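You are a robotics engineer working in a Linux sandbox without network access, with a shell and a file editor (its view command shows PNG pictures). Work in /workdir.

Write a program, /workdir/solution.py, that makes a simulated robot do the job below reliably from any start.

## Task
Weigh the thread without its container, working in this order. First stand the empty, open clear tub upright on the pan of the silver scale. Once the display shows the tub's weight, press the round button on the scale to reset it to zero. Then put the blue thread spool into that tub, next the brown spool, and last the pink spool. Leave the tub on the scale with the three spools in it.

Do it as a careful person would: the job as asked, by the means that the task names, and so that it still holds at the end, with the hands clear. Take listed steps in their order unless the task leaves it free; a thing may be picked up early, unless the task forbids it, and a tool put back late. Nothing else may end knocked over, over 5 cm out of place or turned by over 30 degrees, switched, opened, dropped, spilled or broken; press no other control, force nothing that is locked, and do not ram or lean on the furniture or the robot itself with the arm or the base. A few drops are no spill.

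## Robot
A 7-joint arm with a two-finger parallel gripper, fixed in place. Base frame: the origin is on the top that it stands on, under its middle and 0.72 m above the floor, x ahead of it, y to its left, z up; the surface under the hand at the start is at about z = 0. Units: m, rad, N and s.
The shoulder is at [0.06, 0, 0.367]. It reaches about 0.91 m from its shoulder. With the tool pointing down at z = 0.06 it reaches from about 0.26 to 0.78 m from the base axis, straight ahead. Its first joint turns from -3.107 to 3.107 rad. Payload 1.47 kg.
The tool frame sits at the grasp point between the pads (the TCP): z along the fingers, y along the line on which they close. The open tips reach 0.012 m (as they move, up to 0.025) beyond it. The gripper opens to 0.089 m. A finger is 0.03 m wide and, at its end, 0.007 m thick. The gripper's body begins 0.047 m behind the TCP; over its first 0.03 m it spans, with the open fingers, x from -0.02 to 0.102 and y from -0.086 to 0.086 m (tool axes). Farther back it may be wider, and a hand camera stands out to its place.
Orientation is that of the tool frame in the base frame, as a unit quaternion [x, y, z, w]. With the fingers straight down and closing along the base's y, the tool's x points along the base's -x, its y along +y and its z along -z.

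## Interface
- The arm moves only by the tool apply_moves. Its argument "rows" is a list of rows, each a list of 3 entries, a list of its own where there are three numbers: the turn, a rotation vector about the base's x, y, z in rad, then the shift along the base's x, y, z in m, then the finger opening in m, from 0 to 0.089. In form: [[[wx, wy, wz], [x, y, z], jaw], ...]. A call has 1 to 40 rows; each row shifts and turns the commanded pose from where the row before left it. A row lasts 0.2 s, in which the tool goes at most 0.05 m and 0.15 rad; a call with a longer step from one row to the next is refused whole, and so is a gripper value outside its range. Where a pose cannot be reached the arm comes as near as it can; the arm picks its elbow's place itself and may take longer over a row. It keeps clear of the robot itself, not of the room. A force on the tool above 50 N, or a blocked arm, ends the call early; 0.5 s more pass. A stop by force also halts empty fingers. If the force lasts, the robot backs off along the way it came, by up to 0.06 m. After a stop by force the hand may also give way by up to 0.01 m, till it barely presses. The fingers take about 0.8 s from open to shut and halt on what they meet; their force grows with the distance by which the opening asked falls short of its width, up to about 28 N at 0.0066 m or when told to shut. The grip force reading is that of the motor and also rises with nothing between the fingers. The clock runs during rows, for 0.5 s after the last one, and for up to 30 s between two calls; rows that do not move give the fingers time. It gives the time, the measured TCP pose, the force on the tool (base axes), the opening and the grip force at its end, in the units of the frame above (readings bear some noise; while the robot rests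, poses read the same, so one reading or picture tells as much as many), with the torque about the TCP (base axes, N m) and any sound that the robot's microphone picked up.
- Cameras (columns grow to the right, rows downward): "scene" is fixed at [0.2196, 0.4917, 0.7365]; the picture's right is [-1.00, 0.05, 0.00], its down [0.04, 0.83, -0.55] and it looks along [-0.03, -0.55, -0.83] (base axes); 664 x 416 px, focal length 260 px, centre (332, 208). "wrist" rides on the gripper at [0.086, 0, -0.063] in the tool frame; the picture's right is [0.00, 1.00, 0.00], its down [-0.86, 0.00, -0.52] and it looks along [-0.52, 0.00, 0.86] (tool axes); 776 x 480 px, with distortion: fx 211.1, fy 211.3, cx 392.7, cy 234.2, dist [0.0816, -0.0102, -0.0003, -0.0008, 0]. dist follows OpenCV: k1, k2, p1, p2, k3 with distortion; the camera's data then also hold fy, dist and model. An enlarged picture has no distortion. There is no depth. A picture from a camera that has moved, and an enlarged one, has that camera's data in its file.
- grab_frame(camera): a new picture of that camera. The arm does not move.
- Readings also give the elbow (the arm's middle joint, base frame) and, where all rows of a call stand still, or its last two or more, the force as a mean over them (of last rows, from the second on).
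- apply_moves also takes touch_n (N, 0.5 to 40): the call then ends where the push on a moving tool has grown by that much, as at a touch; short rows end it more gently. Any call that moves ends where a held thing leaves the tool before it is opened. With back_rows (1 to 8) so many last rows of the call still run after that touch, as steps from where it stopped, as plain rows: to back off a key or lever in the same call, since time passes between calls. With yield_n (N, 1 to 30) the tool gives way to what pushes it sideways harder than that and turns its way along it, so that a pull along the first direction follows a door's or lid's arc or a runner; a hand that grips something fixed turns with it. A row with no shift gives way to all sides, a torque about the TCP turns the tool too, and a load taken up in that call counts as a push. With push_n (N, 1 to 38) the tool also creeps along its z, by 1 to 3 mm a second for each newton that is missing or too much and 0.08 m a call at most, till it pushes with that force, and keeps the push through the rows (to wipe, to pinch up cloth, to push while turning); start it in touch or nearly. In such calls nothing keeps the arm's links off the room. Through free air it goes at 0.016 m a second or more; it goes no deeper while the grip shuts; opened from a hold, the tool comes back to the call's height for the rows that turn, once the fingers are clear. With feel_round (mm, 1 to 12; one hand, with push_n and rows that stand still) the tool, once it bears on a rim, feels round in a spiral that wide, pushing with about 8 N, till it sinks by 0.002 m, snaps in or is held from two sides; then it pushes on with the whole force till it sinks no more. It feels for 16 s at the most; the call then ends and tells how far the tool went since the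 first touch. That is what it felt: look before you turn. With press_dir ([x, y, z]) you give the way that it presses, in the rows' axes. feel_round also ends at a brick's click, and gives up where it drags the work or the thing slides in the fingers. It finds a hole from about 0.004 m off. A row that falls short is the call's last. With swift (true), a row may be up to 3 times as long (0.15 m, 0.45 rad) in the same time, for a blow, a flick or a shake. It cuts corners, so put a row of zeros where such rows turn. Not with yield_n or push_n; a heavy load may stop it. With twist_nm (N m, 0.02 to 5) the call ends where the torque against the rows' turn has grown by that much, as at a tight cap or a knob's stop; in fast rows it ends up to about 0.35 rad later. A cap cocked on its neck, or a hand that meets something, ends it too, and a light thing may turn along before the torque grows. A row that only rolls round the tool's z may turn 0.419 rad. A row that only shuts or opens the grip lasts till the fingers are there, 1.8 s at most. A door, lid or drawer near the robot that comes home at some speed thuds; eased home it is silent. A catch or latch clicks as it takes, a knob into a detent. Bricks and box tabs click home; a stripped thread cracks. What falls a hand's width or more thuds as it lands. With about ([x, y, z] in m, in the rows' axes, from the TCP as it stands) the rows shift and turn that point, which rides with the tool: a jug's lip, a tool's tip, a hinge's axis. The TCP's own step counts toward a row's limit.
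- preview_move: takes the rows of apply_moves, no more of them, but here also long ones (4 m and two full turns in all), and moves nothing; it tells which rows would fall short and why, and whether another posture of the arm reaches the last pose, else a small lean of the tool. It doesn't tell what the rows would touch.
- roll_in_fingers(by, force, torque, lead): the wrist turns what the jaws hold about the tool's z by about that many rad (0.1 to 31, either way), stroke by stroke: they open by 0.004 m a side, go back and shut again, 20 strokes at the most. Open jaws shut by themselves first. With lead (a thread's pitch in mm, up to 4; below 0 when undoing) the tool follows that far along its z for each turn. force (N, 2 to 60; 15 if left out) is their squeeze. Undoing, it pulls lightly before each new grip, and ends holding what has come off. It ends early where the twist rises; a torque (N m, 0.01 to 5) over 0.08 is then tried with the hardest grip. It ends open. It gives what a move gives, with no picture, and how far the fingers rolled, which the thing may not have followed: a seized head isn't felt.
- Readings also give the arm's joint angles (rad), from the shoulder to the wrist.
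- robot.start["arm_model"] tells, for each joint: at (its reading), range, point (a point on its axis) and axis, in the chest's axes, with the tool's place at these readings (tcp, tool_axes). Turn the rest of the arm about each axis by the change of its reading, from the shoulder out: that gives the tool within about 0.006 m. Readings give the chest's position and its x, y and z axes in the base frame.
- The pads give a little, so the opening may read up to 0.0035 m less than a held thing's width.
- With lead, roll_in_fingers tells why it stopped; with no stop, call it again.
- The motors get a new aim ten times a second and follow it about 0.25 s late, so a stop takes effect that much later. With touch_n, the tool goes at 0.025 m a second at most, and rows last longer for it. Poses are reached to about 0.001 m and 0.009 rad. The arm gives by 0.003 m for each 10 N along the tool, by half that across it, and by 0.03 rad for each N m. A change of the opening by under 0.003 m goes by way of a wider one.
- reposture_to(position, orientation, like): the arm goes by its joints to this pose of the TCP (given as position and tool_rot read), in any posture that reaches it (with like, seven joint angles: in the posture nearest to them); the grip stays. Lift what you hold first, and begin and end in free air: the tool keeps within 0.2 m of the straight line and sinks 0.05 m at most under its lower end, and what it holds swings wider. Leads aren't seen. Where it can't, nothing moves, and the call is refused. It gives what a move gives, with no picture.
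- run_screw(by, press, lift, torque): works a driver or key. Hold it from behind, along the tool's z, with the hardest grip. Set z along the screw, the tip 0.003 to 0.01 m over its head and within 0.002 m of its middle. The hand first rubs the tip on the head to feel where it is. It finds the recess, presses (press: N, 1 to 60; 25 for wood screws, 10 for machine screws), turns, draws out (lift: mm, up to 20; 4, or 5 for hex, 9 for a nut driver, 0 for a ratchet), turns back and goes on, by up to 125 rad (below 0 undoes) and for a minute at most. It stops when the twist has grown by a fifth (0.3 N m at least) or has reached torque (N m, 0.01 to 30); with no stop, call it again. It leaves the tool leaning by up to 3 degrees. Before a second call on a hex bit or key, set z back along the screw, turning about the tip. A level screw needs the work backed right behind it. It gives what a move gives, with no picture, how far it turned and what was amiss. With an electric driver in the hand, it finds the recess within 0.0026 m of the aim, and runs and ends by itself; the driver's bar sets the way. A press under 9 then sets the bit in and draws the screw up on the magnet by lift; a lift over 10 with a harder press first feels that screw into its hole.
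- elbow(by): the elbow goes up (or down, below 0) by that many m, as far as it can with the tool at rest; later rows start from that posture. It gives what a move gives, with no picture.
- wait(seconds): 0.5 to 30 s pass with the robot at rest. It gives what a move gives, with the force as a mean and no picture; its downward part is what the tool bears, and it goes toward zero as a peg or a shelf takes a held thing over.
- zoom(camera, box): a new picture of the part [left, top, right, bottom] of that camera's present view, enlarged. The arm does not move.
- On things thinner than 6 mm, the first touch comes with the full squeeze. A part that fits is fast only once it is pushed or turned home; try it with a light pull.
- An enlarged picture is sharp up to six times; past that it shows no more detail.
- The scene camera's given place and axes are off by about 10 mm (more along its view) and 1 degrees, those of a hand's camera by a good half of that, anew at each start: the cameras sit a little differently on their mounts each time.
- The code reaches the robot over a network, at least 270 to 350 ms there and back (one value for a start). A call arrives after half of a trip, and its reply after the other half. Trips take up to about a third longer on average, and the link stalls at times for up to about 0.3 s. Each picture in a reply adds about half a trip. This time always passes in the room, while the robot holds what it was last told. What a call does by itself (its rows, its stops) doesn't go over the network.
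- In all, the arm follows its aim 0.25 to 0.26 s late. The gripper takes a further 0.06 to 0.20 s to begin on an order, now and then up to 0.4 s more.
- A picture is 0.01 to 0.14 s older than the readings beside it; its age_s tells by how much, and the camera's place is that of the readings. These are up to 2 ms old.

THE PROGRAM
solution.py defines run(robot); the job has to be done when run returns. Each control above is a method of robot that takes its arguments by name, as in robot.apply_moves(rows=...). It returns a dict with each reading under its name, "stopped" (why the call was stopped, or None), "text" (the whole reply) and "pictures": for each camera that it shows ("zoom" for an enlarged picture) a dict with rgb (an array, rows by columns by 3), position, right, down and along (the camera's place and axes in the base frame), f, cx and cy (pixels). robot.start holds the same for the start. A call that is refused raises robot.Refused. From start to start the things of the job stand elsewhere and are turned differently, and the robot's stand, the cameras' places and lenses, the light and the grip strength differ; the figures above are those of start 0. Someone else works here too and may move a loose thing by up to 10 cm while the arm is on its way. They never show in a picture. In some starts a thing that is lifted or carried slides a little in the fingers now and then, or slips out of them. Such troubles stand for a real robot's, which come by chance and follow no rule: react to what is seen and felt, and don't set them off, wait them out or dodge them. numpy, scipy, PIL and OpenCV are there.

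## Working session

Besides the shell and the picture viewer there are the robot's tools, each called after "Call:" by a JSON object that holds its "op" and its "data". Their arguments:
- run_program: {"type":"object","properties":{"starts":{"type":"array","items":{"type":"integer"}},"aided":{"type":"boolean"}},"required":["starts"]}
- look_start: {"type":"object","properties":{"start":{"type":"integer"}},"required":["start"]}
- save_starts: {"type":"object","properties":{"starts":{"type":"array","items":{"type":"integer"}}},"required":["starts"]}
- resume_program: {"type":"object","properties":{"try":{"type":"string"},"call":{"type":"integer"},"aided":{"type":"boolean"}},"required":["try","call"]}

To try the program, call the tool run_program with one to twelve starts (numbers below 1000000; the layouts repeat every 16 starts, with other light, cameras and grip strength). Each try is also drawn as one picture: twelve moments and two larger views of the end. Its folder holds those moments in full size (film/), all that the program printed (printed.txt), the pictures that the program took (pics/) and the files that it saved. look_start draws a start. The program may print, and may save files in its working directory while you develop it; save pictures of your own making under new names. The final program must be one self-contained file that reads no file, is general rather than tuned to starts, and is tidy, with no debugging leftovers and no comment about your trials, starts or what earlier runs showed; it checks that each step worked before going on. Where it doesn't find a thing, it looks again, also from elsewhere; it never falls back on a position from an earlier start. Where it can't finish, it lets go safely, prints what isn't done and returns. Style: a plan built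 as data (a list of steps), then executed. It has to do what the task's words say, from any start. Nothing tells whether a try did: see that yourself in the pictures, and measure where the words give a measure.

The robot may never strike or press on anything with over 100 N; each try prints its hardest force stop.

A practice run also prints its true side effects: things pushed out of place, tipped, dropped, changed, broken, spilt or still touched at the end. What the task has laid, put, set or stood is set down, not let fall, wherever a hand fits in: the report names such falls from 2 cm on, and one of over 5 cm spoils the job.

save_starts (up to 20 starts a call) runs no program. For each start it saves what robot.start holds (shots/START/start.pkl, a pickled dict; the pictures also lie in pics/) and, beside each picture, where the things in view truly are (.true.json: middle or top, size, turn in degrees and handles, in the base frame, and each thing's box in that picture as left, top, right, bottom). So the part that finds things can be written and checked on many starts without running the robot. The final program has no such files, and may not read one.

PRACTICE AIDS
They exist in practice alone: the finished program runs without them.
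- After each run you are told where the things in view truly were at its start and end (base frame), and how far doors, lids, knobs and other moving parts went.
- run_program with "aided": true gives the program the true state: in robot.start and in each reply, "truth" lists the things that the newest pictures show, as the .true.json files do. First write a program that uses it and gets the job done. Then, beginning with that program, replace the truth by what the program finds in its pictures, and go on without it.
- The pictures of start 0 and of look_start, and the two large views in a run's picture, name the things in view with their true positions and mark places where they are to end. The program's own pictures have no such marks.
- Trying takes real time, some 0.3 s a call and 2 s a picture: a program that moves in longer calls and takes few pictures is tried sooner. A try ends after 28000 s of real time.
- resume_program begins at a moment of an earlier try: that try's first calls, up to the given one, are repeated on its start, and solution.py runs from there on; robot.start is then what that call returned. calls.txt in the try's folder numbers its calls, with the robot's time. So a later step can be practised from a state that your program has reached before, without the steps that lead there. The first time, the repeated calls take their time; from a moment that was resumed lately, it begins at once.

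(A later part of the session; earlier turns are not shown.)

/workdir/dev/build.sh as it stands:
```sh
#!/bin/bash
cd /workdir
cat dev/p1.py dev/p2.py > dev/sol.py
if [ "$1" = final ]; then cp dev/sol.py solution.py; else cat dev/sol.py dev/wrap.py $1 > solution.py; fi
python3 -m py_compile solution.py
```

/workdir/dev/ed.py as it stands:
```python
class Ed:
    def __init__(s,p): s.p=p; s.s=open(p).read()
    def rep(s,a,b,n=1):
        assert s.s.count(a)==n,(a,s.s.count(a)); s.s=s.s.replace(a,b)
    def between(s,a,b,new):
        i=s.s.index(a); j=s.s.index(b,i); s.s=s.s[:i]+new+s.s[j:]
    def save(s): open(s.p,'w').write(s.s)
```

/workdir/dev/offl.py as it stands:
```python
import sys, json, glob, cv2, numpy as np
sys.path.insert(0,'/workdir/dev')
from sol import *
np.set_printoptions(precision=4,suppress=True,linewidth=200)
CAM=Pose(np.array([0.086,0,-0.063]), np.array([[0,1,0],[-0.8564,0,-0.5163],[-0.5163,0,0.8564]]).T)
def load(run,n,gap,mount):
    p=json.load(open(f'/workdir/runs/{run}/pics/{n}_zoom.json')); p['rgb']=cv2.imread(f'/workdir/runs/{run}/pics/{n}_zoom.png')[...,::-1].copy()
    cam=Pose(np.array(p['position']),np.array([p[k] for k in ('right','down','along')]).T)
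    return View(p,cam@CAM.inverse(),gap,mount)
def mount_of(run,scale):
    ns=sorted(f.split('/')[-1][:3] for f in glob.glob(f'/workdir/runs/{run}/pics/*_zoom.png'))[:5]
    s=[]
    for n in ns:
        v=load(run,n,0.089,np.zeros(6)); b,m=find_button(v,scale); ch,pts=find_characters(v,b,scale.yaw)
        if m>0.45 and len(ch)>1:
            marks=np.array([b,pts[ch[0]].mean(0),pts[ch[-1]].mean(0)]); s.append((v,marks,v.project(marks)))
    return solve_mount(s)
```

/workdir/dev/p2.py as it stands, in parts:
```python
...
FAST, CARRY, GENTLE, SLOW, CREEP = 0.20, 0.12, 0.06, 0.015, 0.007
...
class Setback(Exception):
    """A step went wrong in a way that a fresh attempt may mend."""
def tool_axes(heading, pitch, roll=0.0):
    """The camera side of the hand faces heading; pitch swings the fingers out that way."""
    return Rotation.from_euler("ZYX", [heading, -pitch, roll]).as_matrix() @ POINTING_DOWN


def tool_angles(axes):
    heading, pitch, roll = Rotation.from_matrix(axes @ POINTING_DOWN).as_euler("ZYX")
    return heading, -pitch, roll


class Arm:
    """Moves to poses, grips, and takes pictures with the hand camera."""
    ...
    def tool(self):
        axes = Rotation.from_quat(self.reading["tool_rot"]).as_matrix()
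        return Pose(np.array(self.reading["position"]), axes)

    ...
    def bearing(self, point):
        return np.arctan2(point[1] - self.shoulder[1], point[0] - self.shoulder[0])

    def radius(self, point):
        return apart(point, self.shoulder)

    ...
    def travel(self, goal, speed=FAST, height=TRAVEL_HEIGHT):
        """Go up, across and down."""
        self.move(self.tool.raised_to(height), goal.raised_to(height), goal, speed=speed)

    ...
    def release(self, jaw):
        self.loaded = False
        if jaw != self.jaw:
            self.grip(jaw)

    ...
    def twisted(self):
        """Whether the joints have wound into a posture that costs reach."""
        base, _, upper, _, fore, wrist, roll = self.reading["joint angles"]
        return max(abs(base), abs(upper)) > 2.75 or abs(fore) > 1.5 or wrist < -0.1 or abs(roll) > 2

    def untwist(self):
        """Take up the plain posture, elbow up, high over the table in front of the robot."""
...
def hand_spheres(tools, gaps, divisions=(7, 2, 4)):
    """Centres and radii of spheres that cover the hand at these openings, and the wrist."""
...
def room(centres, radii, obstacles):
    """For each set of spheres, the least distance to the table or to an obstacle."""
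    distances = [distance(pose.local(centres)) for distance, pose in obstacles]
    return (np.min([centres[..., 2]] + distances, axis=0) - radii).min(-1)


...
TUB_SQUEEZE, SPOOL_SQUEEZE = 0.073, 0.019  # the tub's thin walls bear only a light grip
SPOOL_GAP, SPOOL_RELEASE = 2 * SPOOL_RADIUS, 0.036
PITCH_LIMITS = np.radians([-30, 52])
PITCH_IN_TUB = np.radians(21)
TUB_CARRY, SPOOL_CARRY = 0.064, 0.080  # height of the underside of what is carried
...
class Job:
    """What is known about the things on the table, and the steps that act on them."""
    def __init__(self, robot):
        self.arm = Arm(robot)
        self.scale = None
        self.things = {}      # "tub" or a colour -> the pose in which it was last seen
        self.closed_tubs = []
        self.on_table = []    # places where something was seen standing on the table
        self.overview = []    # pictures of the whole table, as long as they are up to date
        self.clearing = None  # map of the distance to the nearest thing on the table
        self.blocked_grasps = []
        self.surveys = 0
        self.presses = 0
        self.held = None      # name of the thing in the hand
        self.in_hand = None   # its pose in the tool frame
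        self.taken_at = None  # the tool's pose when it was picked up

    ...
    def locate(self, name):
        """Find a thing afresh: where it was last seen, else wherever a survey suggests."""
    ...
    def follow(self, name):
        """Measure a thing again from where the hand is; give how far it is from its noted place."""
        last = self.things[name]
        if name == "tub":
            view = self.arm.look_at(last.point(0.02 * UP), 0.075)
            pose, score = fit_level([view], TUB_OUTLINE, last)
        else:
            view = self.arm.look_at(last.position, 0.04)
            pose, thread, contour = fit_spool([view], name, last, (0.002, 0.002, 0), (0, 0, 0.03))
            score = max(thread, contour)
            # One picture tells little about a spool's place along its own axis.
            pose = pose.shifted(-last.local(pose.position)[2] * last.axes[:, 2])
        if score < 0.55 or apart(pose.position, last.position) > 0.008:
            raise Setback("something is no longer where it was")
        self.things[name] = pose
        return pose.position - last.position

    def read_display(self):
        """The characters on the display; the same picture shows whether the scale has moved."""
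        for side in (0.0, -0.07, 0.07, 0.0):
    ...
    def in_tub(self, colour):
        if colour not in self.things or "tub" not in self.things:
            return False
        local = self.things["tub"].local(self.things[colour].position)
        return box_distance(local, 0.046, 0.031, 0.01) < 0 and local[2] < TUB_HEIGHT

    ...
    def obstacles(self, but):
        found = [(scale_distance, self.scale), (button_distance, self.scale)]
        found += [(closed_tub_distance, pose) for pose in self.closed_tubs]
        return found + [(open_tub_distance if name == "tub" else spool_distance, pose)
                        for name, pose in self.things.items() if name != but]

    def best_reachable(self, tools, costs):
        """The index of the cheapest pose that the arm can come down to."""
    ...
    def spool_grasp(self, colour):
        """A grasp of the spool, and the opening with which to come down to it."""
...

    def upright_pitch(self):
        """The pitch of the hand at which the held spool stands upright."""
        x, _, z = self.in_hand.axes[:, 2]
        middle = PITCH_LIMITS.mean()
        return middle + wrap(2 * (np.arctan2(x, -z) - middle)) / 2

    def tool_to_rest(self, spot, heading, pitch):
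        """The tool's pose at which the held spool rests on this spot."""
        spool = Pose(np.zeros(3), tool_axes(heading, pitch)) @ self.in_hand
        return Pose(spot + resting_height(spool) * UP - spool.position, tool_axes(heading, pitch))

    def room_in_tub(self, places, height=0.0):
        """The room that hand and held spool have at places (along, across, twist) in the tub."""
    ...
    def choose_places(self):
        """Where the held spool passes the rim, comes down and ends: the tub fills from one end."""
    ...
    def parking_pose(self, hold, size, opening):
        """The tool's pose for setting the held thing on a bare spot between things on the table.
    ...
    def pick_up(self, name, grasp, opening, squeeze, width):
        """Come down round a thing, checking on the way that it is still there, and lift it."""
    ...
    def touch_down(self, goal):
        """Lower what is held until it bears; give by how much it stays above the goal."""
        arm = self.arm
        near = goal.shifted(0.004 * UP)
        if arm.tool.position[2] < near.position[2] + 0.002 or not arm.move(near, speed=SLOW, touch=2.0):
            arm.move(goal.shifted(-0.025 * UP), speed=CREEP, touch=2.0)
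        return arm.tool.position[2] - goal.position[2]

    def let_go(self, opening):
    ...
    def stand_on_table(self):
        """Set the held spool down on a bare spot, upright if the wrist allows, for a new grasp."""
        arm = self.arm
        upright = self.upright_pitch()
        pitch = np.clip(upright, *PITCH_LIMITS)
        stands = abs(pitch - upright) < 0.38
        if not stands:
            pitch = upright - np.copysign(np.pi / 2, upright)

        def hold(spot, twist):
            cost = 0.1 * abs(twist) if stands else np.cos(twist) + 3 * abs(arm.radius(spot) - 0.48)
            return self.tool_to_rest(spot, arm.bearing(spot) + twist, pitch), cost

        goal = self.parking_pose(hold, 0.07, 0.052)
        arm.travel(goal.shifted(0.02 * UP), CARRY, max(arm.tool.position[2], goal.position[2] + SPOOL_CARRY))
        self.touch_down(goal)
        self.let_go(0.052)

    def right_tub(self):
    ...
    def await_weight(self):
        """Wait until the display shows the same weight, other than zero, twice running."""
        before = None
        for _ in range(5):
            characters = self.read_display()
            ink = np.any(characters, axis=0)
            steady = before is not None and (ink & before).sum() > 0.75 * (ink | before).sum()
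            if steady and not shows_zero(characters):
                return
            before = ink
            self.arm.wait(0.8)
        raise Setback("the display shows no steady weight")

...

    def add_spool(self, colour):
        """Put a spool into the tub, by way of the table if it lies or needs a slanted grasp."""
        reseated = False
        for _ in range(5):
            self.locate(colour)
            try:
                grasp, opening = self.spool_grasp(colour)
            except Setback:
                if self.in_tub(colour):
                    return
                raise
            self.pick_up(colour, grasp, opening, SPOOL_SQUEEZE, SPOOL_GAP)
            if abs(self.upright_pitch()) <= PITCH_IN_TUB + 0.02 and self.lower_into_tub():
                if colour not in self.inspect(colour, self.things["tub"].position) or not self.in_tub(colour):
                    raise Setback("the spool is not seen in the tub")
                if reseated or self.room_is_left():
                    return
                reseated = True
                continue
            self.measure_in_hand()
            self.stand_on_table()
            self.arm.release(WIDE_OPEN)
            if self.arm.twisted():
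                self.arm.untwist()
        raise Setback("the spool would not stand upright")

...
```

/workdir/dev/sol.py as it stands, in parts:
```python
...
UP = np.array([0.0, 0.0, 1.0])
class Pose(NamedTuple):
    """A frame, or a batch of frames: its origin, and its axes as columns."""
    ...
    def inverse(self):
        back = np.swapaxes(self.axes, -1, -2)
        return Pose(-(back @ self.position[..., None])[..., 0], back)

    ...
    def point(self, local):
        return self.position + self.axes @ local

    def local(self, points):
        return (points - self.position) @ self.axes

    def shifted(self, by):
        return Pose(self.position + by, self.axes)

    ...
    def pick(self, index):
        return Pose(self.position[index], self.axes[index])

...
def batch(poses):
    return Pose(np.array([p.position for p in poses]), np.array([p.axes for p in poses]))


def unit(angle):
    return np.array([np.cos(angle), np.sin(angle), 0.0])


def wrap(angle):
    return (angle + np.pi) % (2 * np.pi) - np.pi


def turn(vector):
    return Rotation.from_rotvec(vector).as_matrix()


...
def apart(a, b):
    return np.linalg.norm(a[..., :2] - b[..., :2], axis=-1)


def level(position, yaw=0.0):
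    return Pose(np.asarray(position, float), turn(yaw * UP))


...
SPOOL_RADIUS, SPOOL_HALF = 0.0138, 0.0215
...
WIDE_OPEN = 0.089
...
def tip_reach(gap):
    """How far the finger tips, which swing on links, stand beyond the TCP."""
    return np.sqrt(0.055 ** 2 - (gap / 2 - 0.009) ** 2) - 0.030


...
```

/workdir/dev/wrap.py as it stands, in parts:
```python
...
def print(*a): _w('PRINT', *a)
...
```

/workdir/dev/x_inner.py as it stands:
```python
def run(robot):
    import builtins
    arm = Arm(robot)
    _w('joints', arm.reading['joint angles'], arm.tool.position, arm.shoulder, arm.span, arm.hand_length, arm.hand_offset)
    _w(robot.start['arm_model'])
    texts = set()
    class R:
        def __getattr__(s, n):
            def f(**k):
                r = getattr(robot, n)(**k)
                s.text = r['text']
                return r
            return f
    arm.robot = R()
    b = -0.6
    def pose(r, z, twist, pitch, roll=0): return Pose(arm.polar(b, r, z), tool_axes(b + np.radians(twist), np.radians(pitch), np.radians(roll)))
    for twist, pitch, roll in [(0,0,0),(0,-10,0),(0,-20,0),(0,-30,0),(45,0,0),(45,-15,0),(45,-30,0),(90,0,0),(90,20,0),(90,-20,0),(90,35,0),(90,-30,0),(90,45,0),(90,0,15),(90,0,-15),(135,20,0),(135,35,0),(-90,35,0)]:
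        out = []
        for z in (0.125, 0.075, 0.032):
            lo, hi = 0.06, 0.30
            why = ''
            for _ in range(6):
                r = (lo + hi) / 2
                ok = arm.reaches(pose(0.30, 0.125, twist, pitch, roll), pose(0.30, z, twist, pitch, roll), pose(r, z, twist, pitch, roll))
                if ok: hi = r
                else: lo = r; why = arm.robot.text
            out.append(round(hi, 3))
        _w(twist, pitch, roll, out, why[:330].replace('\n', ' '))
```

Call:
{"op": "run_program", "data": {"starts": [56,57,58,59,60,61,62,63]}}

```text
start 56: the program ran to its end; ended at 743 s after 388 calls; force stops 0; side effects: none; picture: runs/028_start56/film.png
truly, at the start (base frame, m): sorting tub middle [0.28, -0.108, 0.02], turned -135.0 degrees; scale pan top [0.333, 0.316, 0.018], turned 48.0 degrees; scale tare button middle [0.447, 0.287, 0.019], slid to -0.0 (shut 0.0, open 0.002); thread spool middle [0.543, 0.263, 0.022], turned 108.0 degrees; thread spool middle [0.602, 0.285, 0.022], turned 22.0 degrees; thread spool middle [0.46, 0.12, 0.022], turned -153.0 degrees; scale middle [0.347, 0.304, 0.009], turned 48.0 degrees; yellow lid middle [0.495, 0.495, 0.004], turned 49.0 degrees; shirt button tub lid middle [0.255, 0.156, 0.039], turned 53.0 degrees; top second notions cabinet drawer middle [0.129, 0.595, 0.248], slid to 0.0 (shut 0.0, open 0.125); top third notions cabinet drawer middle [0.197, 0.663, 0.248], slid to 0.0 (shut 0.0, open 0.125); shirt button tub middle [0.255, 0.156, 0.02], turned 53.0 degrees; 11 mm shirt button middle [0.253, 0.177, 0.004], turned 135.0 degrees; 11 mm shirt button middle [0.263, 0.166, 0.004], turned 94.0 degrees; 11 mm shirt button middle [0.276, 0.154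, 0.004], turned 94.0 degrees; 11 mm shirt button middle [0.256, 0.155, 0.004], turned 111.0 degrees
truly, at the end (base frame, m): sorting tub middle [0.335, 0.315, 0.038], turned -40.0 degrees; scale pan top [0.333, 0.316, 0.018], turned 48.0 degrees; scale tare button middle [0.447, 0.287, 0.019], slid to -0.0 (shut 0.0, open 0.002); thread spool middle [0.315, 0.292, 0.042], turned 130.0 degrees; thread spool middle [0.335, 0.313, 0.042], turned 42.0 degrees; thread spool middle [0.515, 0.248, 0.014], turned -117.0 degrees; scale middle [0.347, 0.304, 0.009], turned 48.0 degrees; yellow lid middle [0.495, 0.495, 0.004], turned 49.0 degrees; shirt button tub lid middle [0.255, 0.156, 0.039], turned 53.0 degrees; 11 mm shirt button middle [0.276, 0.154, 0.004], turned 94.0 degrees; 11 mm shirt button middle [0.263, 0.166, 0.004], turned 94.0 degrees; shirt button tub middle [0.255, 0.156, 0.02], turned 53.0 degrees; 11 mm shirt button middle [0.265, 0.144, 0.004], turned 127.0 degrees; 11 mm shirt button middle [0.256, 0.155, 0.004], turned 111.0 degrees; 11 mm shirt button middle [0.258, 0.133, 0.004], turned 49.0 degrees; 11 mm shirt button middle [0.242, 0.167, 0.004], turned 103.0 degrees
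truly, parts that move: scale tare button slides from 0 (shut) to 2 (open) mm: -0 at the start, -0 to 1.4 on the way, -0 at the end; top second notions cabinet drawer slides from 0 (shut) to 125 (open) mm: 0 at the start, 0 to 0 on the way, 0 at the end; top third notions cabinet drawer slides from 0 (shut) to 125 (open) mm: 0 at the start, 0 to 0 on the way, 0 at the end
put the pink spool into the tub: it slipped out of the fingers
put the pink spool into the tub: something is no longer where it was
put the pink spool into the tub: something is no longer where it was
put the pink spool into the tub: something is no longer where it was
put the pink spool into the tub: something is no longer where it was
put the pink spool into the tub: something is no longer where it was
put the pink spool into the tub: something is no longer where it was
put the pink spool into the tub: something is no longer where it was
put the pink spool into the tub: something is no longer where it was
put the pink spool into the tub: something is no longer where it was
put the pink spool into the tub: something is no longer where it was
put the pink spool into the tub: something is no longer where it was
put the pink spool into the tub: something is no longer where it was
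put the pink spool into the tub: something is no longer where it was
put the pink spool into the tub: something is no longer where it was
put the pink spool into the tub: something is no longer where it was
Not done: put the pink spool into the tub; check the result

start 57: the program ran to its end; ended at 266 s after 142 calls; force stops 0; side effects: none; picture: runs/028_start57/film.png
truly, at the start (base frame, m): sorting tub middle [0.491, -0.12, 0.02], turned -56.0 degrees; scale pan top [0.333, 0.316, 0.018], turned 48.0 degrees; scale tare button middle [0.447, 0.287, 0.019], slid to -0.0 (shut 0.0, open 0.002); thread spool middle [0.598, 0.293, 0.022], turned 168.0 degrees; thread spool middle [0.651, 0.418, 0.022], turned -59.0 degrees; thread spool middle [0.53, 0.165, 0.022], turned 2.0 degrees; shirt button tub lid middle [0.255, 0.156, 0.039], turned 53.0 degrees; 11 mm shirt button middle [0.276, 0.154, 0.004], turned 94.0 degrees; shirt button tub middle [0.255, 0.156, 0.02], turned 53.0 degrees; 11 mm shirt button middle [0.265, 0.144, 0.004], turned 127.0 degrees; 11 mm shirt button middle [0.258, 0.133, 0.004], turned 49.0 degrees; 11 mm shirt button middle [0.263, 0.166, 0.004], turned 94.0 degrees; 11 mm shirt button middle [0.256, 0.155, 0.004], turned 111.0 degrees; 11 mm shirt button middle [0.253, 0.177, 0.004], turned 135.0 degrees; scale middle [0.347, 0.304, 0.009], turned 48.0 degrees; sorting tub lid middle [0.205, 0.042, 0.004], turned 129.0 degrees
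truly, at the end (base frame, m): sorting tub middle [0.334, 0.315, 0.038], turned -41.0 degrees; scale pan top [0.333, 0.316, 0.018], turned 48.0 degrees; scale tare button middle [0.447, 0.287, 0.019], slid to -0.0 (shut 0.0, open 0.002); thread spool middle [0.313, 0.292, 0.042], turned -172.0 degrees; thread spool middle [0.333, 0.314, 0.042], turned -45.0 degrees; thread spool middle [0.355, 0.336, 0.042], turned 33.0 degrees; scale middle [0.347, 0.304, 0.009], turned 48.0 degrees; shirt button tub lid middle [0.255, 0.156, 0.039], turned 53.0 degrees; 11 mm shirt button middle [0.276, 0.154, 0.004], turned 94.0 degrees; shirt button tub middle [0.255, 0.156, 0.02], turned 53.0 degrees; 11 mm shirt button middle [0.263, 0.166, 0.004], turned 94.0 degrees; 11 mm shirt button middle [0.253, 0.177, 0.004], turned 135.0 degrees; 11 mm shirt button middle [0.265, 0.144, 0.004], turned 127.0 degrees; 11 mm shirt button middle [0.256, 0.155, 0.004], turned 111.0 degrees; 11 mm shirt button middle [0.242, 0.167, 0.004], turned 103.0 degrees; 11 mm shirt button middle [0.258, 0.133, 0.004], turned 49.0 degrees
truly, parts that move: scale tare button slides from 0 (shut) to 2 (open) mm: -0 at the start, -0 to 1.5 on the way, -0 at the end; third right notions cabinet drawer slides from 0 (shut) to 125 (open) mm: 0 at the start, 0 to 0 on the way, 0 at the end

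start 58: the program ran to its end; ended at 360 s after 195 calls; force stops 0; side effects: none; picture: runs/028_start58/film.png
truly, at the start (base frame, m): sorting tub middle [0.605, -0.065, 0.02], turned -48.0 degrees; scale pan top [0.333, 0.245, 0.018], turned 48.0 degrees; scale tare button middle [0.447, 0.217, 0.019], slid to -0.0 (shut 0.0, open 0.002); thread spool middle [0.549, 0.187, 0.022], turned 128.0 degrees; thread spool middle [0.658, 0.279, 0.022], turned -126.0 degrees; thread spool middle [0.458, 0.032, 0.022], turned -113.0 degrees; shirt button tub lid middle [0.255, 0.085, 0.039], turned 53.0 degrees; shirt button tub middle [0.255, 0.085, 0.02], turned 53.0 degrees; scale middle [0.347, 0.233, 0.009], turned 48.0 degrees; sorting tub lid middle [0.205, -0.028, 0.004], turned 129.0 degrees
truly, at the end (base frame, m): sorting tub middle [0.339, 0.239, 0.038], turned -48.0 degrees; scale pan top [0.333, 0.245, 0.018], turned 48.0 degrees; scale tare button middle [0.447, 0.217, 0.019], slid to -0.0 (shut 0.0, open 0.002); thread spool middle [0.316, 0.218, 0.042], turned 158.0 degrees; thread spool middle [0.338, 0.237, 0.042], turned -109.0 degrees; thread spool middle [0.361, 0.258, 0.042], turned -75.0 degrees; scale middle [0.347, 0.233, 0.009], turned 48.0 degrees; shirt button tub lid middle [0.255, 0.085, 0.039], turned 53.0 degrees; 11 mm shirt button middle [0.276, 0.083, 0.004], turned 94.0 degrees; shirt button tub middle [0.255, 0.085, 0.02], turned 53.0 degrees; 11 mm shirt button middle [0.263, 0.095, 0.004], turned 94.0 degrees; 11 mm shirt button middle [0.253, 0.107, 0.004], turned 135.0 degrees; 11 mm shirt button middle [0.265, 0.073, 0.004], turned 127.0 degrees; 11 mm shirt button middle [0.256, 0.084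, 0.004], turned 111.0 degrees; 11 mm shirt button middle [0.242, 0.097, 0.004], turned 103.0 degrees; 11 mm shirt button middle [0.258, 0.062, 0.004], turned 49.0 degrees
truly, parts that move: scale tare button slides from 0 (shut) to 2 (open) mm: -0 at the start, -0 to 1.5 on the way, -0 at the end
put the blue spool into the tub: something is no longer where it was
put the blue spool into the tub: it slipped out of the fingers
put the pink spool into the tub: it slipped out of the fingers

start 59: the program ran to its end; ended at 270 s after 142 calls; force stops 0; side effects: none; picture: runs/028_start59/film.png
truly, at the start (base frame, m): sorting tub middle [0.322, -0.239, 0.02], turned -176.0 degrees; scale pan top [0.333, 0.245, 0.018], turned 48.0 degrees; scale tare button middle [0.447, 0.217, 0.019], slid to -0.0 (shut 0.0, open 0.002); thread spool middle [0.526, 0.23, 0.022], turned 171.0 degrees; thread spool middle [0.661, 0.299, 0.022], turned -95.0 degrees; thread spool middle [0.532, 0.1, 0.022], turned 34.0 degrees; 15 mm spare button middle [0.151, 0.476, 0.232], turned 49.0 degrees; 15 mm spare button middle [0.162, 0.49, 0.232], turned 127.0 degrees; 15 mm spare button middle [0.175, 0.503, 0.232], turned 94.0 degrees; 20 mm spare flower button middle [0.098, 0.419, 0.159], turned 84.0 degrees; 15 mm spare button middle [0.151, 0.476, 0.159], turned 118.0 degrees; 15 mm spare button middle [0.162, 0.489, 0.159], turned 111.0 degrees; 15 mm spare button middle [0.177, 0.501, 0.159], turned 70.0 degrees; top left notions cabinet drawer middle [0.06, 0.456, 0.248], slid to 0.0 (shut 0.0, open 0.125); 18 mm spare button middle [0.217, 0.544, 0.232], turned 58.0 degrees; 15 mm spare button middle [0.136, 0.492, 0.159], turned 58.0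 degrees
truly, at the end (base frame, m): sorting tub middle [0.331, 0.244, 0.038], turned -49.0 degrees; scale pan top [0.333, 0.245, 0.018], turned 48.0 degrees; scale tare button middle [0.447, 0.217, 0.019], slid to -0.0 (shut 0.0, open 0.002); thread spool middle [0.308, 0.223, 0.042], turned -173.0 degrees; thread spool middle [0.329, 0.242, 0.042], turned -80.0 degrees; thread spool middle [0.354, 0.263, 0.042], turned 65.0 degrees; scale middle [0.347, 0.233, 0.009], turned 48.0 degrees; shirt button tub lid middle [0.255, 0.085, 0.039], turned 53.0 degrees; 11 mm shirt button middle [0.276, 0.083, 0.004], turned 94.0 degrees; shirt button tub middle [0.255, 0.085, 0.02], turned 53.0 degrees; 11 mm shirt button middle [0.263, 0.095, 0.004], turned 94.0 degrees; 11 mm shirt button middle [0.253, 0.107, 0.004], turned 135.0 degrees; 11 mm shirt button middle [0.265, 0.073, 0.004], turned 127.0 degrees; 11 mm shirt button middle [0.256, 0.084, 0.004], turned 111.0 degrees; 11 mm shirt button middle [0.242, 0.097, 0.004], turned 103.0 degrees; 11 mm shirt button middle [0.258, 0.062, 0.004], turned 49.0 degrees
truly, parts that move: scale tare button slides from 0 (shut) to 2 (open) mm: -0 at the start, -0 to 1.4 on the way, -0 at the end; top left notions cabinet drawer slides from 0 (shut) to 125 (open) mm: 0 at the start, 0 to 0 on the way, 0 at the end

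start 60: the program ran to its end; ended at 288 s after 142 calls; force stops 0; side effects: none; picture: runs/028_start60/film.png
truly, at the start (base frame, m): sorting tub middle [0.36, -0.098, 0.02], turned 165.0 degrees; scale pan top [0.333, 0.316, 0.018], turned 48.0 degrees; scale tare button middle [0.447, 0.287, 0.019], slid to -0.0 (shut 0.0, open 0.002); thread spool middle [0.535, 0.193, 0.022], turned 114.0 degrees; thread spool middle [0.632, 0.314, 0.022], turned 120.0 degrees; thread spool middle [0.459, 0.001, 0.022], turned -135.0 degrees
truly, at the end (base frame, m): sorting tub middle [0.333, 0.319, 0.038], turned -40.0 degrees; scale pan top [0.333, 0.316, 0.018], turned 48.0 degrees; scale tare button middle [0.447, 0.287, 0.019], slid to -0.0 (shut 0.0, open 0.002); thread spool middle [0.313, 0.295, 0.042], turned 142.0 degrees; thread spool middle [0.328, 0.319, 0.042], turned 142.0 degrees; thread spool middle [0.351, 0.34, 0.042], turned -84.0 degrees; scale middle [0.347, 0.304, 0.009], turned 48.0 degrees; shirt button tub lid middle [0.255, 0.156, 0.039], turned 53.0 degrees; 11 mm shirt button middle [0.276, 0.154, 0.004], turned 94.0 degrees; shirt button tub middle [0.255, 0.156, 0.02], turned 53.0 degrees; 11 mm shirt button middle [0.263, 0.166, 0.004], turned 94.0 degrees; 11 mm shirt button middle [0.253, 0.177, 0.004], turned 135.0 degrees; 11 mm shirt button middle [0.265, 0.144, 0.004], turned 127.0 degrees; 11 mm shirt button middle [0.256, 0.155, 0.004], turned 111.0 degrees; 11 mm shirt button middle [0.242, 0.167, 0.004], turned 103.0 degrees; 11 mm shirt button middle [0.258, 0.133, 0.004], turned 49.0 degrees
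truly, parts that move: scale tare button slides from 0 (shut) to 2 (open) mm: -0 at the start, -0 to 1.5 on the way, -0 at the end

start 61: the program ran to its end; ended at 280 s after 154 calls; force stops 0; side effects: none; picture: runs/028_start61/film.png
truly, at the start (base frame, m): sorting tub middle [0.332, -0.141, 0.02], turned 14.0 degrees; scale pan top [0.333, 0.245, 0.018], turned 48.0 degrees; scale tare button middle [0.447, 0.217, 0.019], slid to -0.0 (shut 0.0, open 0.002); thread spool middle [0.516, 0.153, 0.022], turned 6.0 degrees; thread spool middle [0.605, 0.247, 0.022], turned -38.0 degrees; thread spool middle [0.448, 0.058, 0.022], turned 14.0 degrees; shirt button tub lid middle [0.255, 0.085, 0.039], turned 53.0 degrees; scale middle [0.347, 0.233, 0.009], turned 48.0 degrees; 11 mm shirt button middle [0.276, 0.083, 0.004], turned 94.0 degrees; shirt button tub middle [0.255, 0.085, 0.02], turned 53.0 degrees; sorting tub lid middle [0.205, -0.028, 0.004], turned 129.0 degrees; yellow lid middle [0.495, 0.424, 0.004], turned 49.0 degrees
truly, at the end (base frame, m): sorting tub middle [0.333, 0.245, 0.038], turned 132.0 degrees; scale pan top [0.333, 0.245, 0.018], turned 48.0 degrees; scale tare button middle [0.447, 0.217, 0.019], slid to -0.0 (shut 0.0, open 0.002); thread spool middle [0.31, 0.224, 0.042], turned 30.0 degrees; thread spool middle [0.331, 0.245, 0.042], turned -22.0 degrees; thread spool middle [0.354, 0.264, 0.042], turned 45.0 degrees; scale middle [0.347, 0.233, 0.009], turned 48.0 degrees; shirt button tub lid middle [0.255, 0.085, 0.039], turned 53.0 degrees; 11 mm shirt button middle [0.276, 0.083, 0.004], turned 94.0 degrees; shirt button tub middle [0.255, 0.085, 0.02], turned 53.0 degrees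; 11 mm shirt button middle [0.263, 0.095, 0.004], turned 94.0 degrees; 11 mm shirt button middle [0.253, 0.107, 0.004], turned 135.0 degrees; 11 mm shirt button middle [0.265, 0.073, 0.004], turned 127.0 degrees; 11 mm shirt button middle [0.256, 0.084, 0.004], turned 111.0 degrees; 11 mm shirt button middle [0.242, 0.097, 0.004], turned 103.0 degrees; 11 mm shirt button middle [0.258, 0.062, 0.004], turned 49.0 degrees
truly, parts that move: scale tare button slides from 0 (shut) to 2 (open) mm: -0 at the start, -0 to 1.4 on the way, -0 at the end
stand the tub on the pan: something is no longer where it was

start 62: the program ran to its end; ended at 280 s after 152 calls; force stops 0; side effects: none; picture: runs/028_start62/film.png
truly, at the start (base frame, m): sorting tub middle [0.328, -0.098, 0.02], turned -100.0 degrees; scale pan top [0.333, 0.316, 0.018], turned 48.0 degrees; scale tare button middle [0.447, 0.287, 0.019], slid to -0.0 (shut 0.0, open 0.002); thread spool middle [0.484, 0.353, 0.022], turned 107.0 degrees; thread spool middle [0.677, 0.261, 0.022], turned -150.0 degrees; thread spool middle [0.446, -0.053, 0.022], turned 39.0 degrees; shirt button tub lid middle [0.255, 0.156, 0.039], turned 53.0 degrees; 11 mm shirt button middle [0.276, 0.154, 0.004], turned 94.0 degrees; shirt button tub middle [0.255, 0.156, 0.02], turned 53.0 degrees; scale middle [0.347, 0.304, 0.009], turned 48.0 degrees; sorting tub lid middle [0.205, 0.042, 0.004], turned 129.0 degrees
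truly, at the end (base frame, m): sorting tub middle [0.329, 0.317, 0.038], turned -40.0 degrees; scale pan top [0.333, 0.316, 0.018], turned 48.0 degrees; scale tare button middle [0.447, 0.287, 0.019], slid to -0.0 (shut 0.0, open 0.002); thread spool middle [0.307, 0.295, 0.042], turned 114.0 degrees; thread spool middle [0.325, 0.317, 0.042], turned -123.0 degrees; thread spool middle [0.345, 0.341, 0.042], turned 95.0 degrees; scale middle [0.347, 0.304, 0.009], turned 48.0 degrees; shirt button tub lid middle [0.255, 0.156, 0.039], turned 53.0 degrees; 11 mm shirt button middle [0.276, 0.154, 0.004], turned 94.0 degrees; shirt button tub middle [0.255, 0.156, 0.02], turned 53.0 degrees; 11 mm shirt button middle [0.263, 0.166, 0.004], turned 94.0 degrees; 11 mm shirt button middle [0.253, 0.177, 0.004], turned 135.0 degrees; 11 mm shirt button middle [0.265, 0.144, 0.004], turned 127.0 degrees; 11 mm shirt button middle [0.256, 0.155, 0.004], turned 111.0 degrees; 11 mm shirt button middle [0.242, 0.167, 0.004], turned 103.0 degrees; 11 mm shirt button middle [0.258, 0.133, 0.004], turned 49.0 degrees
truly, parts that move: scale tare button slides from 0 (shut) to 2 (open) mm: -0 at the start, -0 to 1.5 on the way, -0 at the end
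stand the tub on the pan: something is no longer where it was

start 63: the program ran to its end; ended at 267 s after 142 calls; force stops 0; side effects: none; picture: runs/028_start63/film.png
truly, at the start (base frame, m): sorting tub middle [0.365, -0.161, 0.02], turned -67.0 degrees; scale pan top [0.333, 0.245, 0.018], turned 48.0 degrees; scale tare button middle [0.447, 0.217, 0.019], slid to -0.0 (shut 0.0, open 0.002); thread spool middle [0.541, 0.199, 0.022], turned 129.0 degrees; thread spool middle [0.617, 0.23, 0.022], turned -160.0 degrees; thread spool middle [0.537, 0.009, 0.022], turned 23.0 degrees; shirt button tub lid middle [0.255, 0.085, 0.039], turned 53.0 degrees; scale middle [0.347, 0.233, 0.009], turned 48.0 degrees; 11 mm shirt button middle [0.276, 0.083, 0.004], turned 94.0 degrees; shirt button tub middle [0.255, 0.085, 0.02], turned 53.0 degrees; sorting tub lid middle [0.205, -0.028, 0.004], turned 129.0 degrees; yellow lid middle [0.495, 0.424, 0.004], turned 49.0 degrees
truly, at the end (base frame, m): sorting tub middle [0.334, 0.243, 0.038], turned -47.0 degrees; scale pan top [0.333, 0.245, 0.018], turned 48.0 degrees; scale tare button middle [0.447, 0.217, 0.019], slid to -0.0 (shut 0.0, open 0.002); thread spool middle [0.311, 0.222, 0.042], turned 149.0 degrees; thread spool middle [0.33, 0.242, 0.042], turned -140.0 degrees; thread spool middle [0.354, 0.264, 0.042], turned 66.0 degrees; scale middle [0.347, 0.233, 0.009], turned 48.0 degrees; shirt button tub lid middle [0.255, 0.085, 0.039], turned 53.0 degrees; 11 mm shirt button middle [0.276, 0.083, 0.004], turned 94.0 degrees; shirt button tub middle [0.255, 0.085, 0.02], turned 53.0 degrees; 11 mm shirt button middle [0.263, 0.095, 0.004], turned 94.0 degrees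; 11 mm shirt button middle [0.253, 0.107, 0.004], turned 135.0 degrees; 11 mm shirt button middle [0.265, 0.073, 0.004], turned 127.0 degrees; 11 mm shirt button middle [0.256, 0.084, 0.004], turned 111.0 degrees; 11 mm shirt button middle [0.242, 0.097, 0.004], turned 103.0 degrees; 11 mm shirt button middle [0.258, 0.062, 0.004], turned 49.0 degrees
truly, parts that move: scale tare button slides from 0 (shut) to 2 (open) mm: -0 at the start, -0 to 1.5 on the way, -0 at the end
```

```bash
cd /workdir && cp solution.py dev/final_028.py && ls runs/028_start56/pics/*.png | sed 's/.*\///;s/_zoom.png//' | tr '\n' ' ' && python3 - <<'E'
import cv2,numpy as np,glob
fs=sorted(glob.glob('runs/028_start56/pics/*_zoom.png'))
fs=[f for f in fs if int(f.split('/')[-1][:3])>146][:15]
ims=[]
for f in fs:
    im=cv2.resize(cv2.imread(f),(330,330)); cv2.putText(im,f.split('/')[-1][:3],(5,20),0,0.7,(0,0,255),2); ims.append(im)
cv2.imwrite('pics/m56.png',np.vstack([np.hstack(ims[i:i+5]) for i in range(0,15,5)]))
E
```

```text
000_scene.png 000_wrist.png 001_wrist.png 008_wrist.png 011_wrist.png 013_wrist.png 016_wrist.png 018_wrist.png 021 023 026 028 031 034 036 040 044 055 058 060 064 073 075 078 081 085 090 091 101 103 106 108 111 115 119 120 130 132 134 137 140 143 151 154 156 158 160 163 166 170 178 181 183 185 188 192 196 198 201 203 206 209 214 216 218 220 224 227 236 238 240 242 246 249 253 255 258 260 263 266 271 273 275 277 280 284 292 294 296 298 302 305 309 311 313 316 319 322 326 329 331 333 336 339 348 350 352 354 357 360 365 367 369 371 374 377 382 384 386 388 391 394 403 405 407 409 412 415 420 422 424 426 429 432 
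```

View /workdir/pics/m56.png

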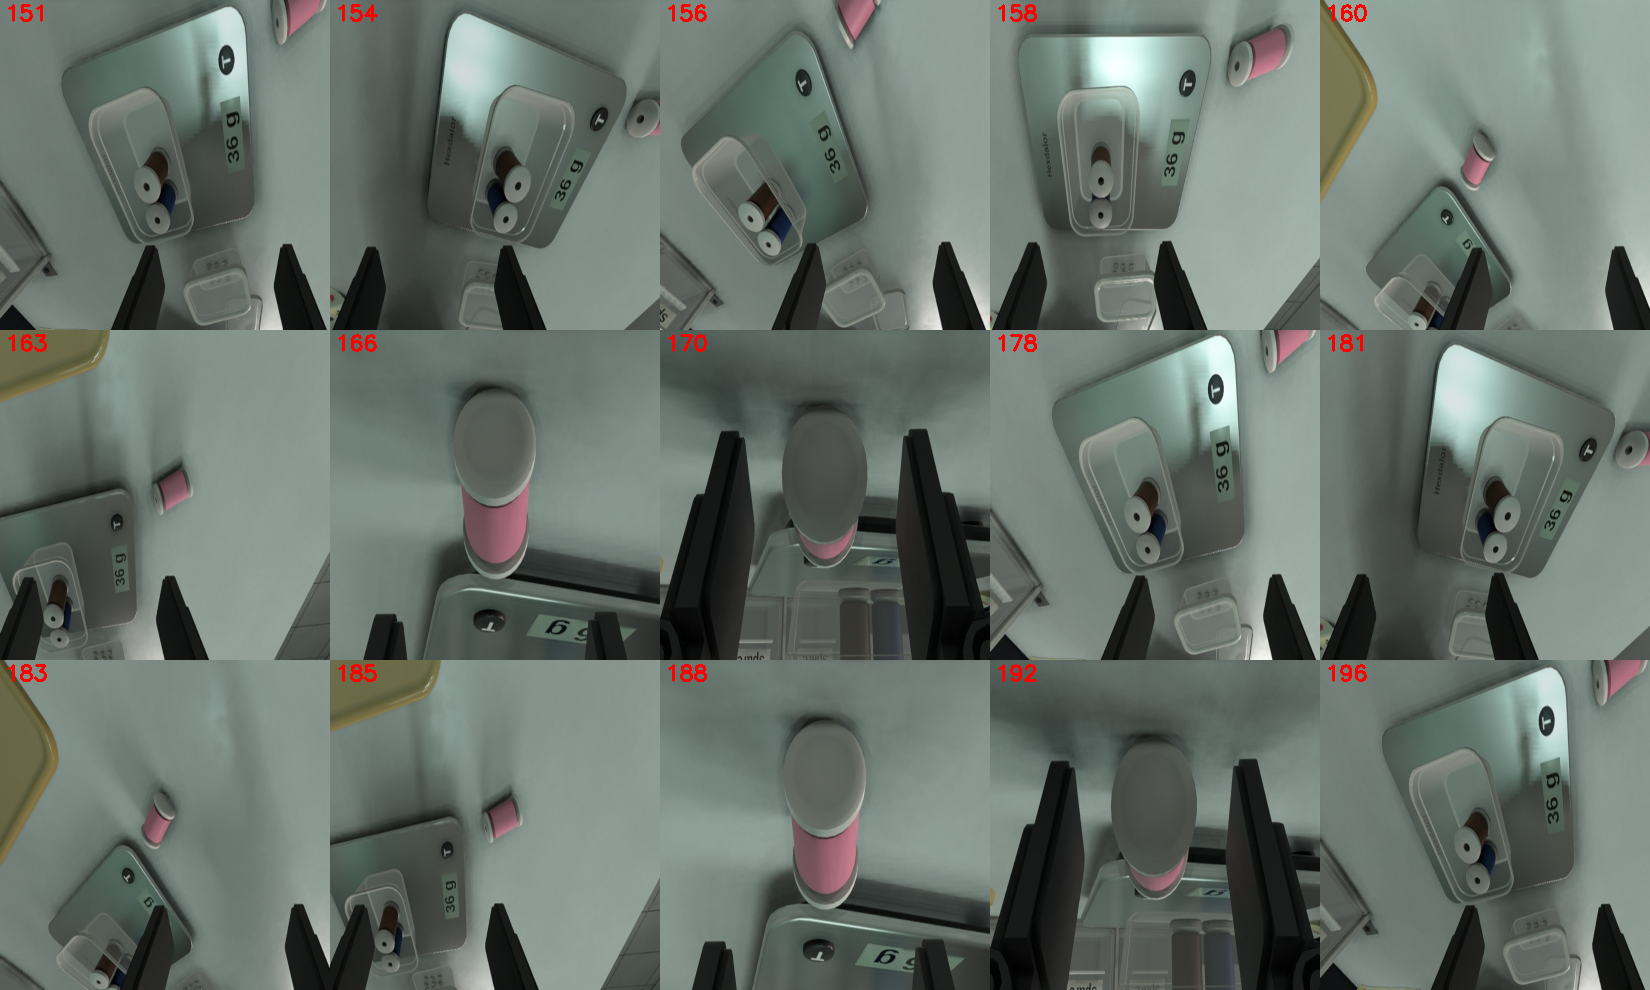

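```bash
cd /workdir && PYTHONPATH=dev python3 - <<'E'
from ed import Ed
e=Ed('dev/p2.py')
e.rep('''        if score < 0.55 or apart(pose.position, last.position) > 0.008:
            raise Setback("something is no longer where it was")
''','''        if score < 0.55 or apart(pose.position, last.position) > 0.008:
            # A thing found again where it was missed before is merely hard to see from here.
            if any(apart(last.position, place) < 0.006 for place in self.missed_at):
                return np.zeros(3)
            self.missed_at.append(last.position)
            raise Setback("something is no longer seen where it was")
''',1)
e.rep('''        self.blocked_grasps = []
''','''        self.missed_at = []   # places where a thing was expected but not seen
        self.blocked_grasps = []
''',1)
e.save()
E
bash dev/build.sh final; cat > dev/mc_grasp.py <<'E'
import sys; sys.path.insert(0,'/workdir/dev')
from offl import *
a=Arm.__new__(Arm); a.shoulder=np.array([0.06,0,0.367]); a.span=0.6489; a.hand_length=0.2468; a.hand_offset=0.076
a.reaches=lambda *g:True; a.reading={'position':[0.4,0.2,0.13],'tool_rot':[1,0,0,0]}
j=Job.__new__(Job); j.arm=a; j.scale=sc=level([0.347,0.233,0.018],np.radians(48)); ct=level([0.255,0.085,0],np.radians(143)); j.closed_tubs=[ct]; j.blocked_grasps=[]; j.held=None
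tub=level([0.334,0.243,0.018],np.radians(42))
R=SPOOL_RADIUS
def ly(fr,x,y,z,yaw): return Pose(fr.point(np.array([x,y,z])), turn(np.pi/2*unit(fr.yaw+np.radians(yaw)+np.pi/2)))
def st(fr,x,y,z): return level(fr.point(np.array([x,y,z])))
b=st(tub,-0.031,0,0.024); br=st(tub,-0.002,0,0.024)
cases={'scale front':(ly(sc,0,-0.11-R,R-0.018,0),),'scale far':(ly(sc,0.085+R,0,R-0.018,90),),'scale near':(ly(sc,-0.085-R,0,R-0.018,90),),
'tub side out':(ly(tub,0,-0.0335-R,R,0),),'tub side out 5mm':(ly(tub,0,-0.0385-R,R,0),),'tub side out 10mm':(ly(tub,0,-0.0435-R,R,0),),'tub side out 45':(ly(tub,0,-0.0335-0.025,R,45),),'tub far out':(ly(tub,0.0485+R,0,R,90),),'tub near out':(ly(tub,-0.0485-R,0,R,90),),
'tub side stand':(st(tub,0,-0.040-R,0.0215),),
'closed side':(ly(ct,0,-0.0335-R,R,0),),'closed end':(ly(ct,-0.0485-R,0,R,90),),
'in side':(ly(tub,0,0.018,R+.0025,0),),'in corner':(ly(tub,0.022,0.018,R+.0025,0),),'in far end':(ly(tub,0.032,0,R+.0025,90),),'in near end':(ly(tub,-0.032,0,R+.0025,90),),'in mid cross':(ly(tub,0,0,R+.0025,90),),'in mid':(ly(tub,0,0,R+.0025,0),),'in diag':(ly(tub,0.01,0.006,R+.0025,40),),
'in side b':(ly(tub,0.01,0.018,R+.0025,0),b),'in cross b':(ly(tub,0.0,0.0,R+.0025,90),b),'in cross2 b':(ly(tub,0.015,0.0,R+.0025,90),b),'in far b':(ly(tub,0.032,0.0,R+.0025,90),b),'in corner st':(st(tub,0.031,0.016,0.024),b),'in side st':(st(tub,0.012,0.016,0.024),b)}
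for n,c in cases.items():
    j.things={'tub':tub,'brown':c[0]}; j.held=None
    if len(c)>1: j.things['blue']=c[1]
    try:
        g,o=j.spool_grasp('brown')[:2]; print(n,'ok',np.degrees(tool_angles(g.axes)).round(),o)
    except Setback:
        s=''
        if j.in_tub('brown'):
            j.held='pink'; j.in_hand=Pose(np.zeros(3),tool_axes(0,0)).inverse()@level([0,0,-0.022]); r=j.choose_places(); s=(r,j.room_in_tub([r[0]],0.028),j.room_in_tub([r[1]]))
        print(n,'NONE',s)
E
python3 dev/mc_grasp.py
```

```text
scale front NONE 
scale far NONE 
scale near NONE 
tub side out NONE 
tub side out 5mm NONE 
tub side out 10mm NONE 
tub side out 45 ok [-93. -30.   0.] 0.036
tub far out NONE 
tub near out NONE 
tub side stand ok [123.  -0.   0.] 0.036
closed side NONE 
closed end NONE 
in side NONE ((array([-0.032,  0.   ,  0.4  ]), array([-0.03,  0.  ,  0.4 ]), array([-0.03,  0.  ,  0.4 ])), array([0.0052]), array([-0.0012]))
in corner NONE ((array([-0.026,  0.   ,  0.   ]), array([-0.022,  0.   ,  0.   ]), array([-0.015,  0.   ,  0.   ])), array([0.0116]), array([0.0067]))
in far end NONE ((array([-0.004,  0.   ,  0.   ]), array([-0.004,  0.   ,  0.   ]), array([0.002, 0.   , 0.   ])), array([0.013]), array([0.0067]))
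in near end NONE ((array([0.004, 0.   , 0.   ]), array([0.004, 0.   , 0.   ]), array([-0.002,  0.   ,  0.   ])), array([0.013]), array([0.0067]))
in mid cross ok [-48. -23.  -0.] 0.036
in mid NONE ((array([-0.03,  0.  ,  0.  ]), array([-0.03,  0.  ,  0.  ]), array([-0.03,  0.  ,  0.  ])), array([0.0042]), array([-0.0022]))
in diag NONE ((array([-0.031, -0.004,  0.   ]), array([-0.03 , -0.004,  0.   ]), array([-0.03 , -0.004,  0.   ])), array([0.0064]), array([0.0009]))
in side b NONE ((array([-0.022,  0.   ,  0.   ]), array([-0.024,  0.   ,  0.   ]), array([-0.024,  0.   ,  0.   ])), array([-0.0102]), array([-0.004]))
in cross b NONE ((array([0.029, 0.   , 0.   ]), array([0.03, 0.  , 0.  ]), array([0.03, 0.  , 0.  ])), array([0.0088]), array([0.0012]))
in cross2 b NONE ((array([-0.004,  0.   ,  0.   ]), array([-0.01,  0.  ,  0.  ]), array([-0.01,  0.  ,  0.  ])), array([-0.0018]), array([-0.0026]))
in far b NONE ((array([0.006, 0.   , 0.   ]), array([0., 0., 0.]), array([0., 0., 0.])), array([0.0078]), array([0.0022]))
in corner st NONE ((array([0.002, 0.   , 0.   ]), array([0., 0., 0.]), array([0., 0., 0.])), array([0.0037]), array([0.0022]))
in side st ok [134.  -0.   0.] 0.036
```

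```bash
cd /workdir && PYTHONPATH=dev python3 - <<'E'
from ed import Ed
e=Ed('dev/p2.py')
e.rep('''    def upright_pitch(self):''','''    def end_grasp(self, colour):
        """A grasp of a lying spool by its two ends, for when its side is against something."""
        spool = self.things[colour]
        if spool.tilt < 1.3:
            raise Setback("there is no room for the fingers round the spool")
        across = np.arctan2(spool.axes[0, 2], -spool.axes[1, 2])
        tools, costs = [], []
        for heading, pitch, side, depth in product((across, across + np.pi), np.linspace(-0.45, 0.75, 9),
                                                   np.linspace(-0.012, 0.012, 7), (0.008, 0.003)):
            axes = tool_axes(heading, pitch)
            twist = wrap(heading - self.arm.bearing(spool.position))
            tools.append(Pose(spool.position - axes @ [side, 0, tip_reach(END_GAP) - depth], axes))
            costs.append(0.2 * abs(twist) + abs(pitch) + 30 * (abs(side) - depth))
        tools = batch(tools)
        free = room(*hand_spheres(tools, (END_RELEASE, END_GAP), (11, 6, 4)), self.obstacles(colour))
        costs = costs + 200 * np.maximum(0.004 - free, 0)
        return tools.pick(self.best_reachable(tools, np.where(free > 0.0005, costs, np.inf)))

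    def upright_pitch(self):''',1)
e.rep('''SPOOL_GAP, SPOOL_RELEASE = 2 * SPOOL_RADIUS, 0.036
''','''SPOOL_GAP, SPOOL_RELEASE = 2 * SPOOL_RADIUS, 0.036
END_SQUEEZE, END_GAP, END_RELEASE = 0.036, 2 * SPOOL_HALF, 0.052
''',1)
e.rep('''        goal = self.parking_pose(hold, 0.07, 0.052)
        arm.travel(goal.shifted(0.02 * UP), CARRY, max(arm.tool.position[2], goal.position[2] + SPOOL_CARRY))
        self.touch_down(goal)
        self.let_go(0.052)
''','''        self.park_spool(hold)

    def lay_aside(self, colour, grasp):
        """Move a lying spool by its ends to a bare spot, where it points at the robot."""
        self.pick_up(colour, grasp, END_RELEASE, END_SQUEEZE, END_GAP)
        pitch = tool_angles(grasp.axes)[1]

        def hold(spot, twist):
            cost = np.cos(twist) + 3 * abs(self.arm.radius(spot) - 0.48)
            return self.tool_to_rest(spot, self.arm.bearing(spot) + twist, pitch), cost

        self.park_spool(hold)

    def park_spool(self, hold):
        arm = self.arm
        goal = self.parking_pose(hold, 0.07, END_RELEASE)
        arm.travel(goal.shifted(0.02 * UP), CARRY, max(arm.tool.position[2], goal.position[2] + SPOOL_CARRY))
        self.touch_down(goal)
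        self.let_go(END_RELEASE)
        arm.release(WIDE_OPEN)
        if arm.twisted():
            arm.untwist()
''',1)
e.rep('''            self.stand_on_table()
            self.arm.release(WIDE_OPEN)
            if self.arm.twisted():
                self.arm.untwist()
''','''            self.stand_on_table()
''',1)
e.rep('''            except Setback:
                if self.in_tub(colour):
                    return
                raise
''','''            except Setback:
                if self.free_spool(colour):
                    continue
                return
''',1)
e.rep('''    def add_spool(self, colour):''','''    def free_spool(self, colour):
        """Get a hemmed-in spool into the open; one that is wedged in the tub stays there."""
        try:
            grasp = self.end_grasp(colour)
        except Setback:
            if self.in_tub(colour):
                return False
            raise
        self.lay_aside(colour, grasp)
        return True

    def add_spool(self, colour):''',1)
e.rep('''        for _ in range(5):
            self.locate(colour)''','''        for _ in range(6):
            self.locate(colour)''',1)
e.save()
E
bash dev/build.sh final; python3 - <<'E'
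s=open('/workdir/dev/mc_grasp.py').read()
s=s.replace("        s=''\n","        s=''\n        try:\n            g=j.end_grasp('brown'); print(n,'END',np.degrees(tool_angles(g.axes)).round(),g.local(c[0].position)); continue\n        except Setback: pass\n")
open('/workdir/dev/mc_grasp.py','w').write(s)
E
python3 dev/mc_grasp.py | cut -c1-100; cat dev/x_slip.py
```

```text
scale front END [-42.  -0.   0.] [-0.008   0.      0.0156]
scale far END [48. -0.  0.] [-0.008   0.      0.0156]
scale near END [48. -0.  0.] [ 0.004  -0.      0.0206]
tub side out END [-48.  -0.   0.] [-0.012   0.      0.0206]
tub side out 5mm END [-48.  -0.   0.] [-0.008  -0.      0.0206]
tub side out 10mm END [-48.  -9.   0.] [-0.      0.      0.0156]
tub side out 45 ok [-93. -30.   0.] 0.036
tub far out END [42. -0.  0.] [-0.012  -0.      0.0206]
tub near out END [42. -0.  0.] [0.012  0.     0.0206]
tub side stand ok [123.  -0.   0.] 0.036
closed side NONE 
closed end NONE 
in side END [132.  -0.   0.] [0.004  0.     0.0206]
in corner NONE ((array([-0.026,  0.   ,  0.   ]), array([-0.022,  0.   ,  0.   ]), array([-0.015,  0
in far end NONE ((array([-0.004,  0.   ,  0.   ]), array([-0.004,  0.   ,  0.   ]), array([0.002, 0.
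in near end NONE ((array([0.004, 0.   , 0.   ]), array([0.004, 0.   , 0.   ]), array([-0.002,  0.   
in mid cross ok [-48. -23.  -0.] 0.036
in mid END [-48.  -0.   0.] [0.     0.     0.0156]
in diag NONE ((array([-0.031, -0.004,  0.   ]), array([-0.03 , -0.004,  0.   ]), array([-0.03 , -0.0
in side b NONE ((array([-0.022,  0.   ,  0.   ]), array([-0.024,  0.   ,  0.   ]), array([-0.024,  0
in cross b NONE ((array([0.029, 0.   , 0.   ]), array([0.03, 0.  , 0.  ]), array([0.03, 0.  , 0.  ])
in cross2 b NONE ((array([-0.004,  0.   ,  0.   ]), array([-0.01,  0.  ,  0.  ]), array([-0.01,  0. 
in far b NONE ((array([0.006, 0.   , 0.   ]), array([0., 0., 0.]), array([0., 0., 0.])), array([0.00
in corner st NONE ((array([0.002, 0.   , 0.   ]), array([0., 0., 0.]), array([0., 0., 0.])), array([
in side st ok [134.  -0.   0.] 0.036

_get = _Robot.__getattr__; _S = {}
_init = Job.__init__
def _i(self, robot): _S['job'] = self; _S['rng'] = np.random.default_rng(int(robot.start['pictures']['wrist']['rgb'].sum())); _S['n'] = {}; _init(self, robot)
Job.__init__ = _i
def _g(self, n):
    f = _get(self, n)
    def h(**k):
        job = _S['job']
        if n == 'apply_moves' and job.arm.loaded and len(k['rows']) > 4 and job.arm.tool.position[2] > 0.09 and not _S['n'].get(job.held):
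            i = _S['rng'].geometric(0.03 if job.held == 'tub' else 0.05)
            if i < len(k['rows']) - 1:
                _S['n'][job.held] = 1
                rows = k['rows'][:i] + [[r[0], r[1], min(r[2] + 0.016, 0.089)] for r in k['rows'][i:i + 3]]
                f(**dict(k, rows=rows)); _w('PRINT emulated slip', job.held)
                return dict(f(rows=[job.arm.still_row()]), stopped='emulated')
        return f(**k)
    return h
_Robot.__getattr__ = _g
```

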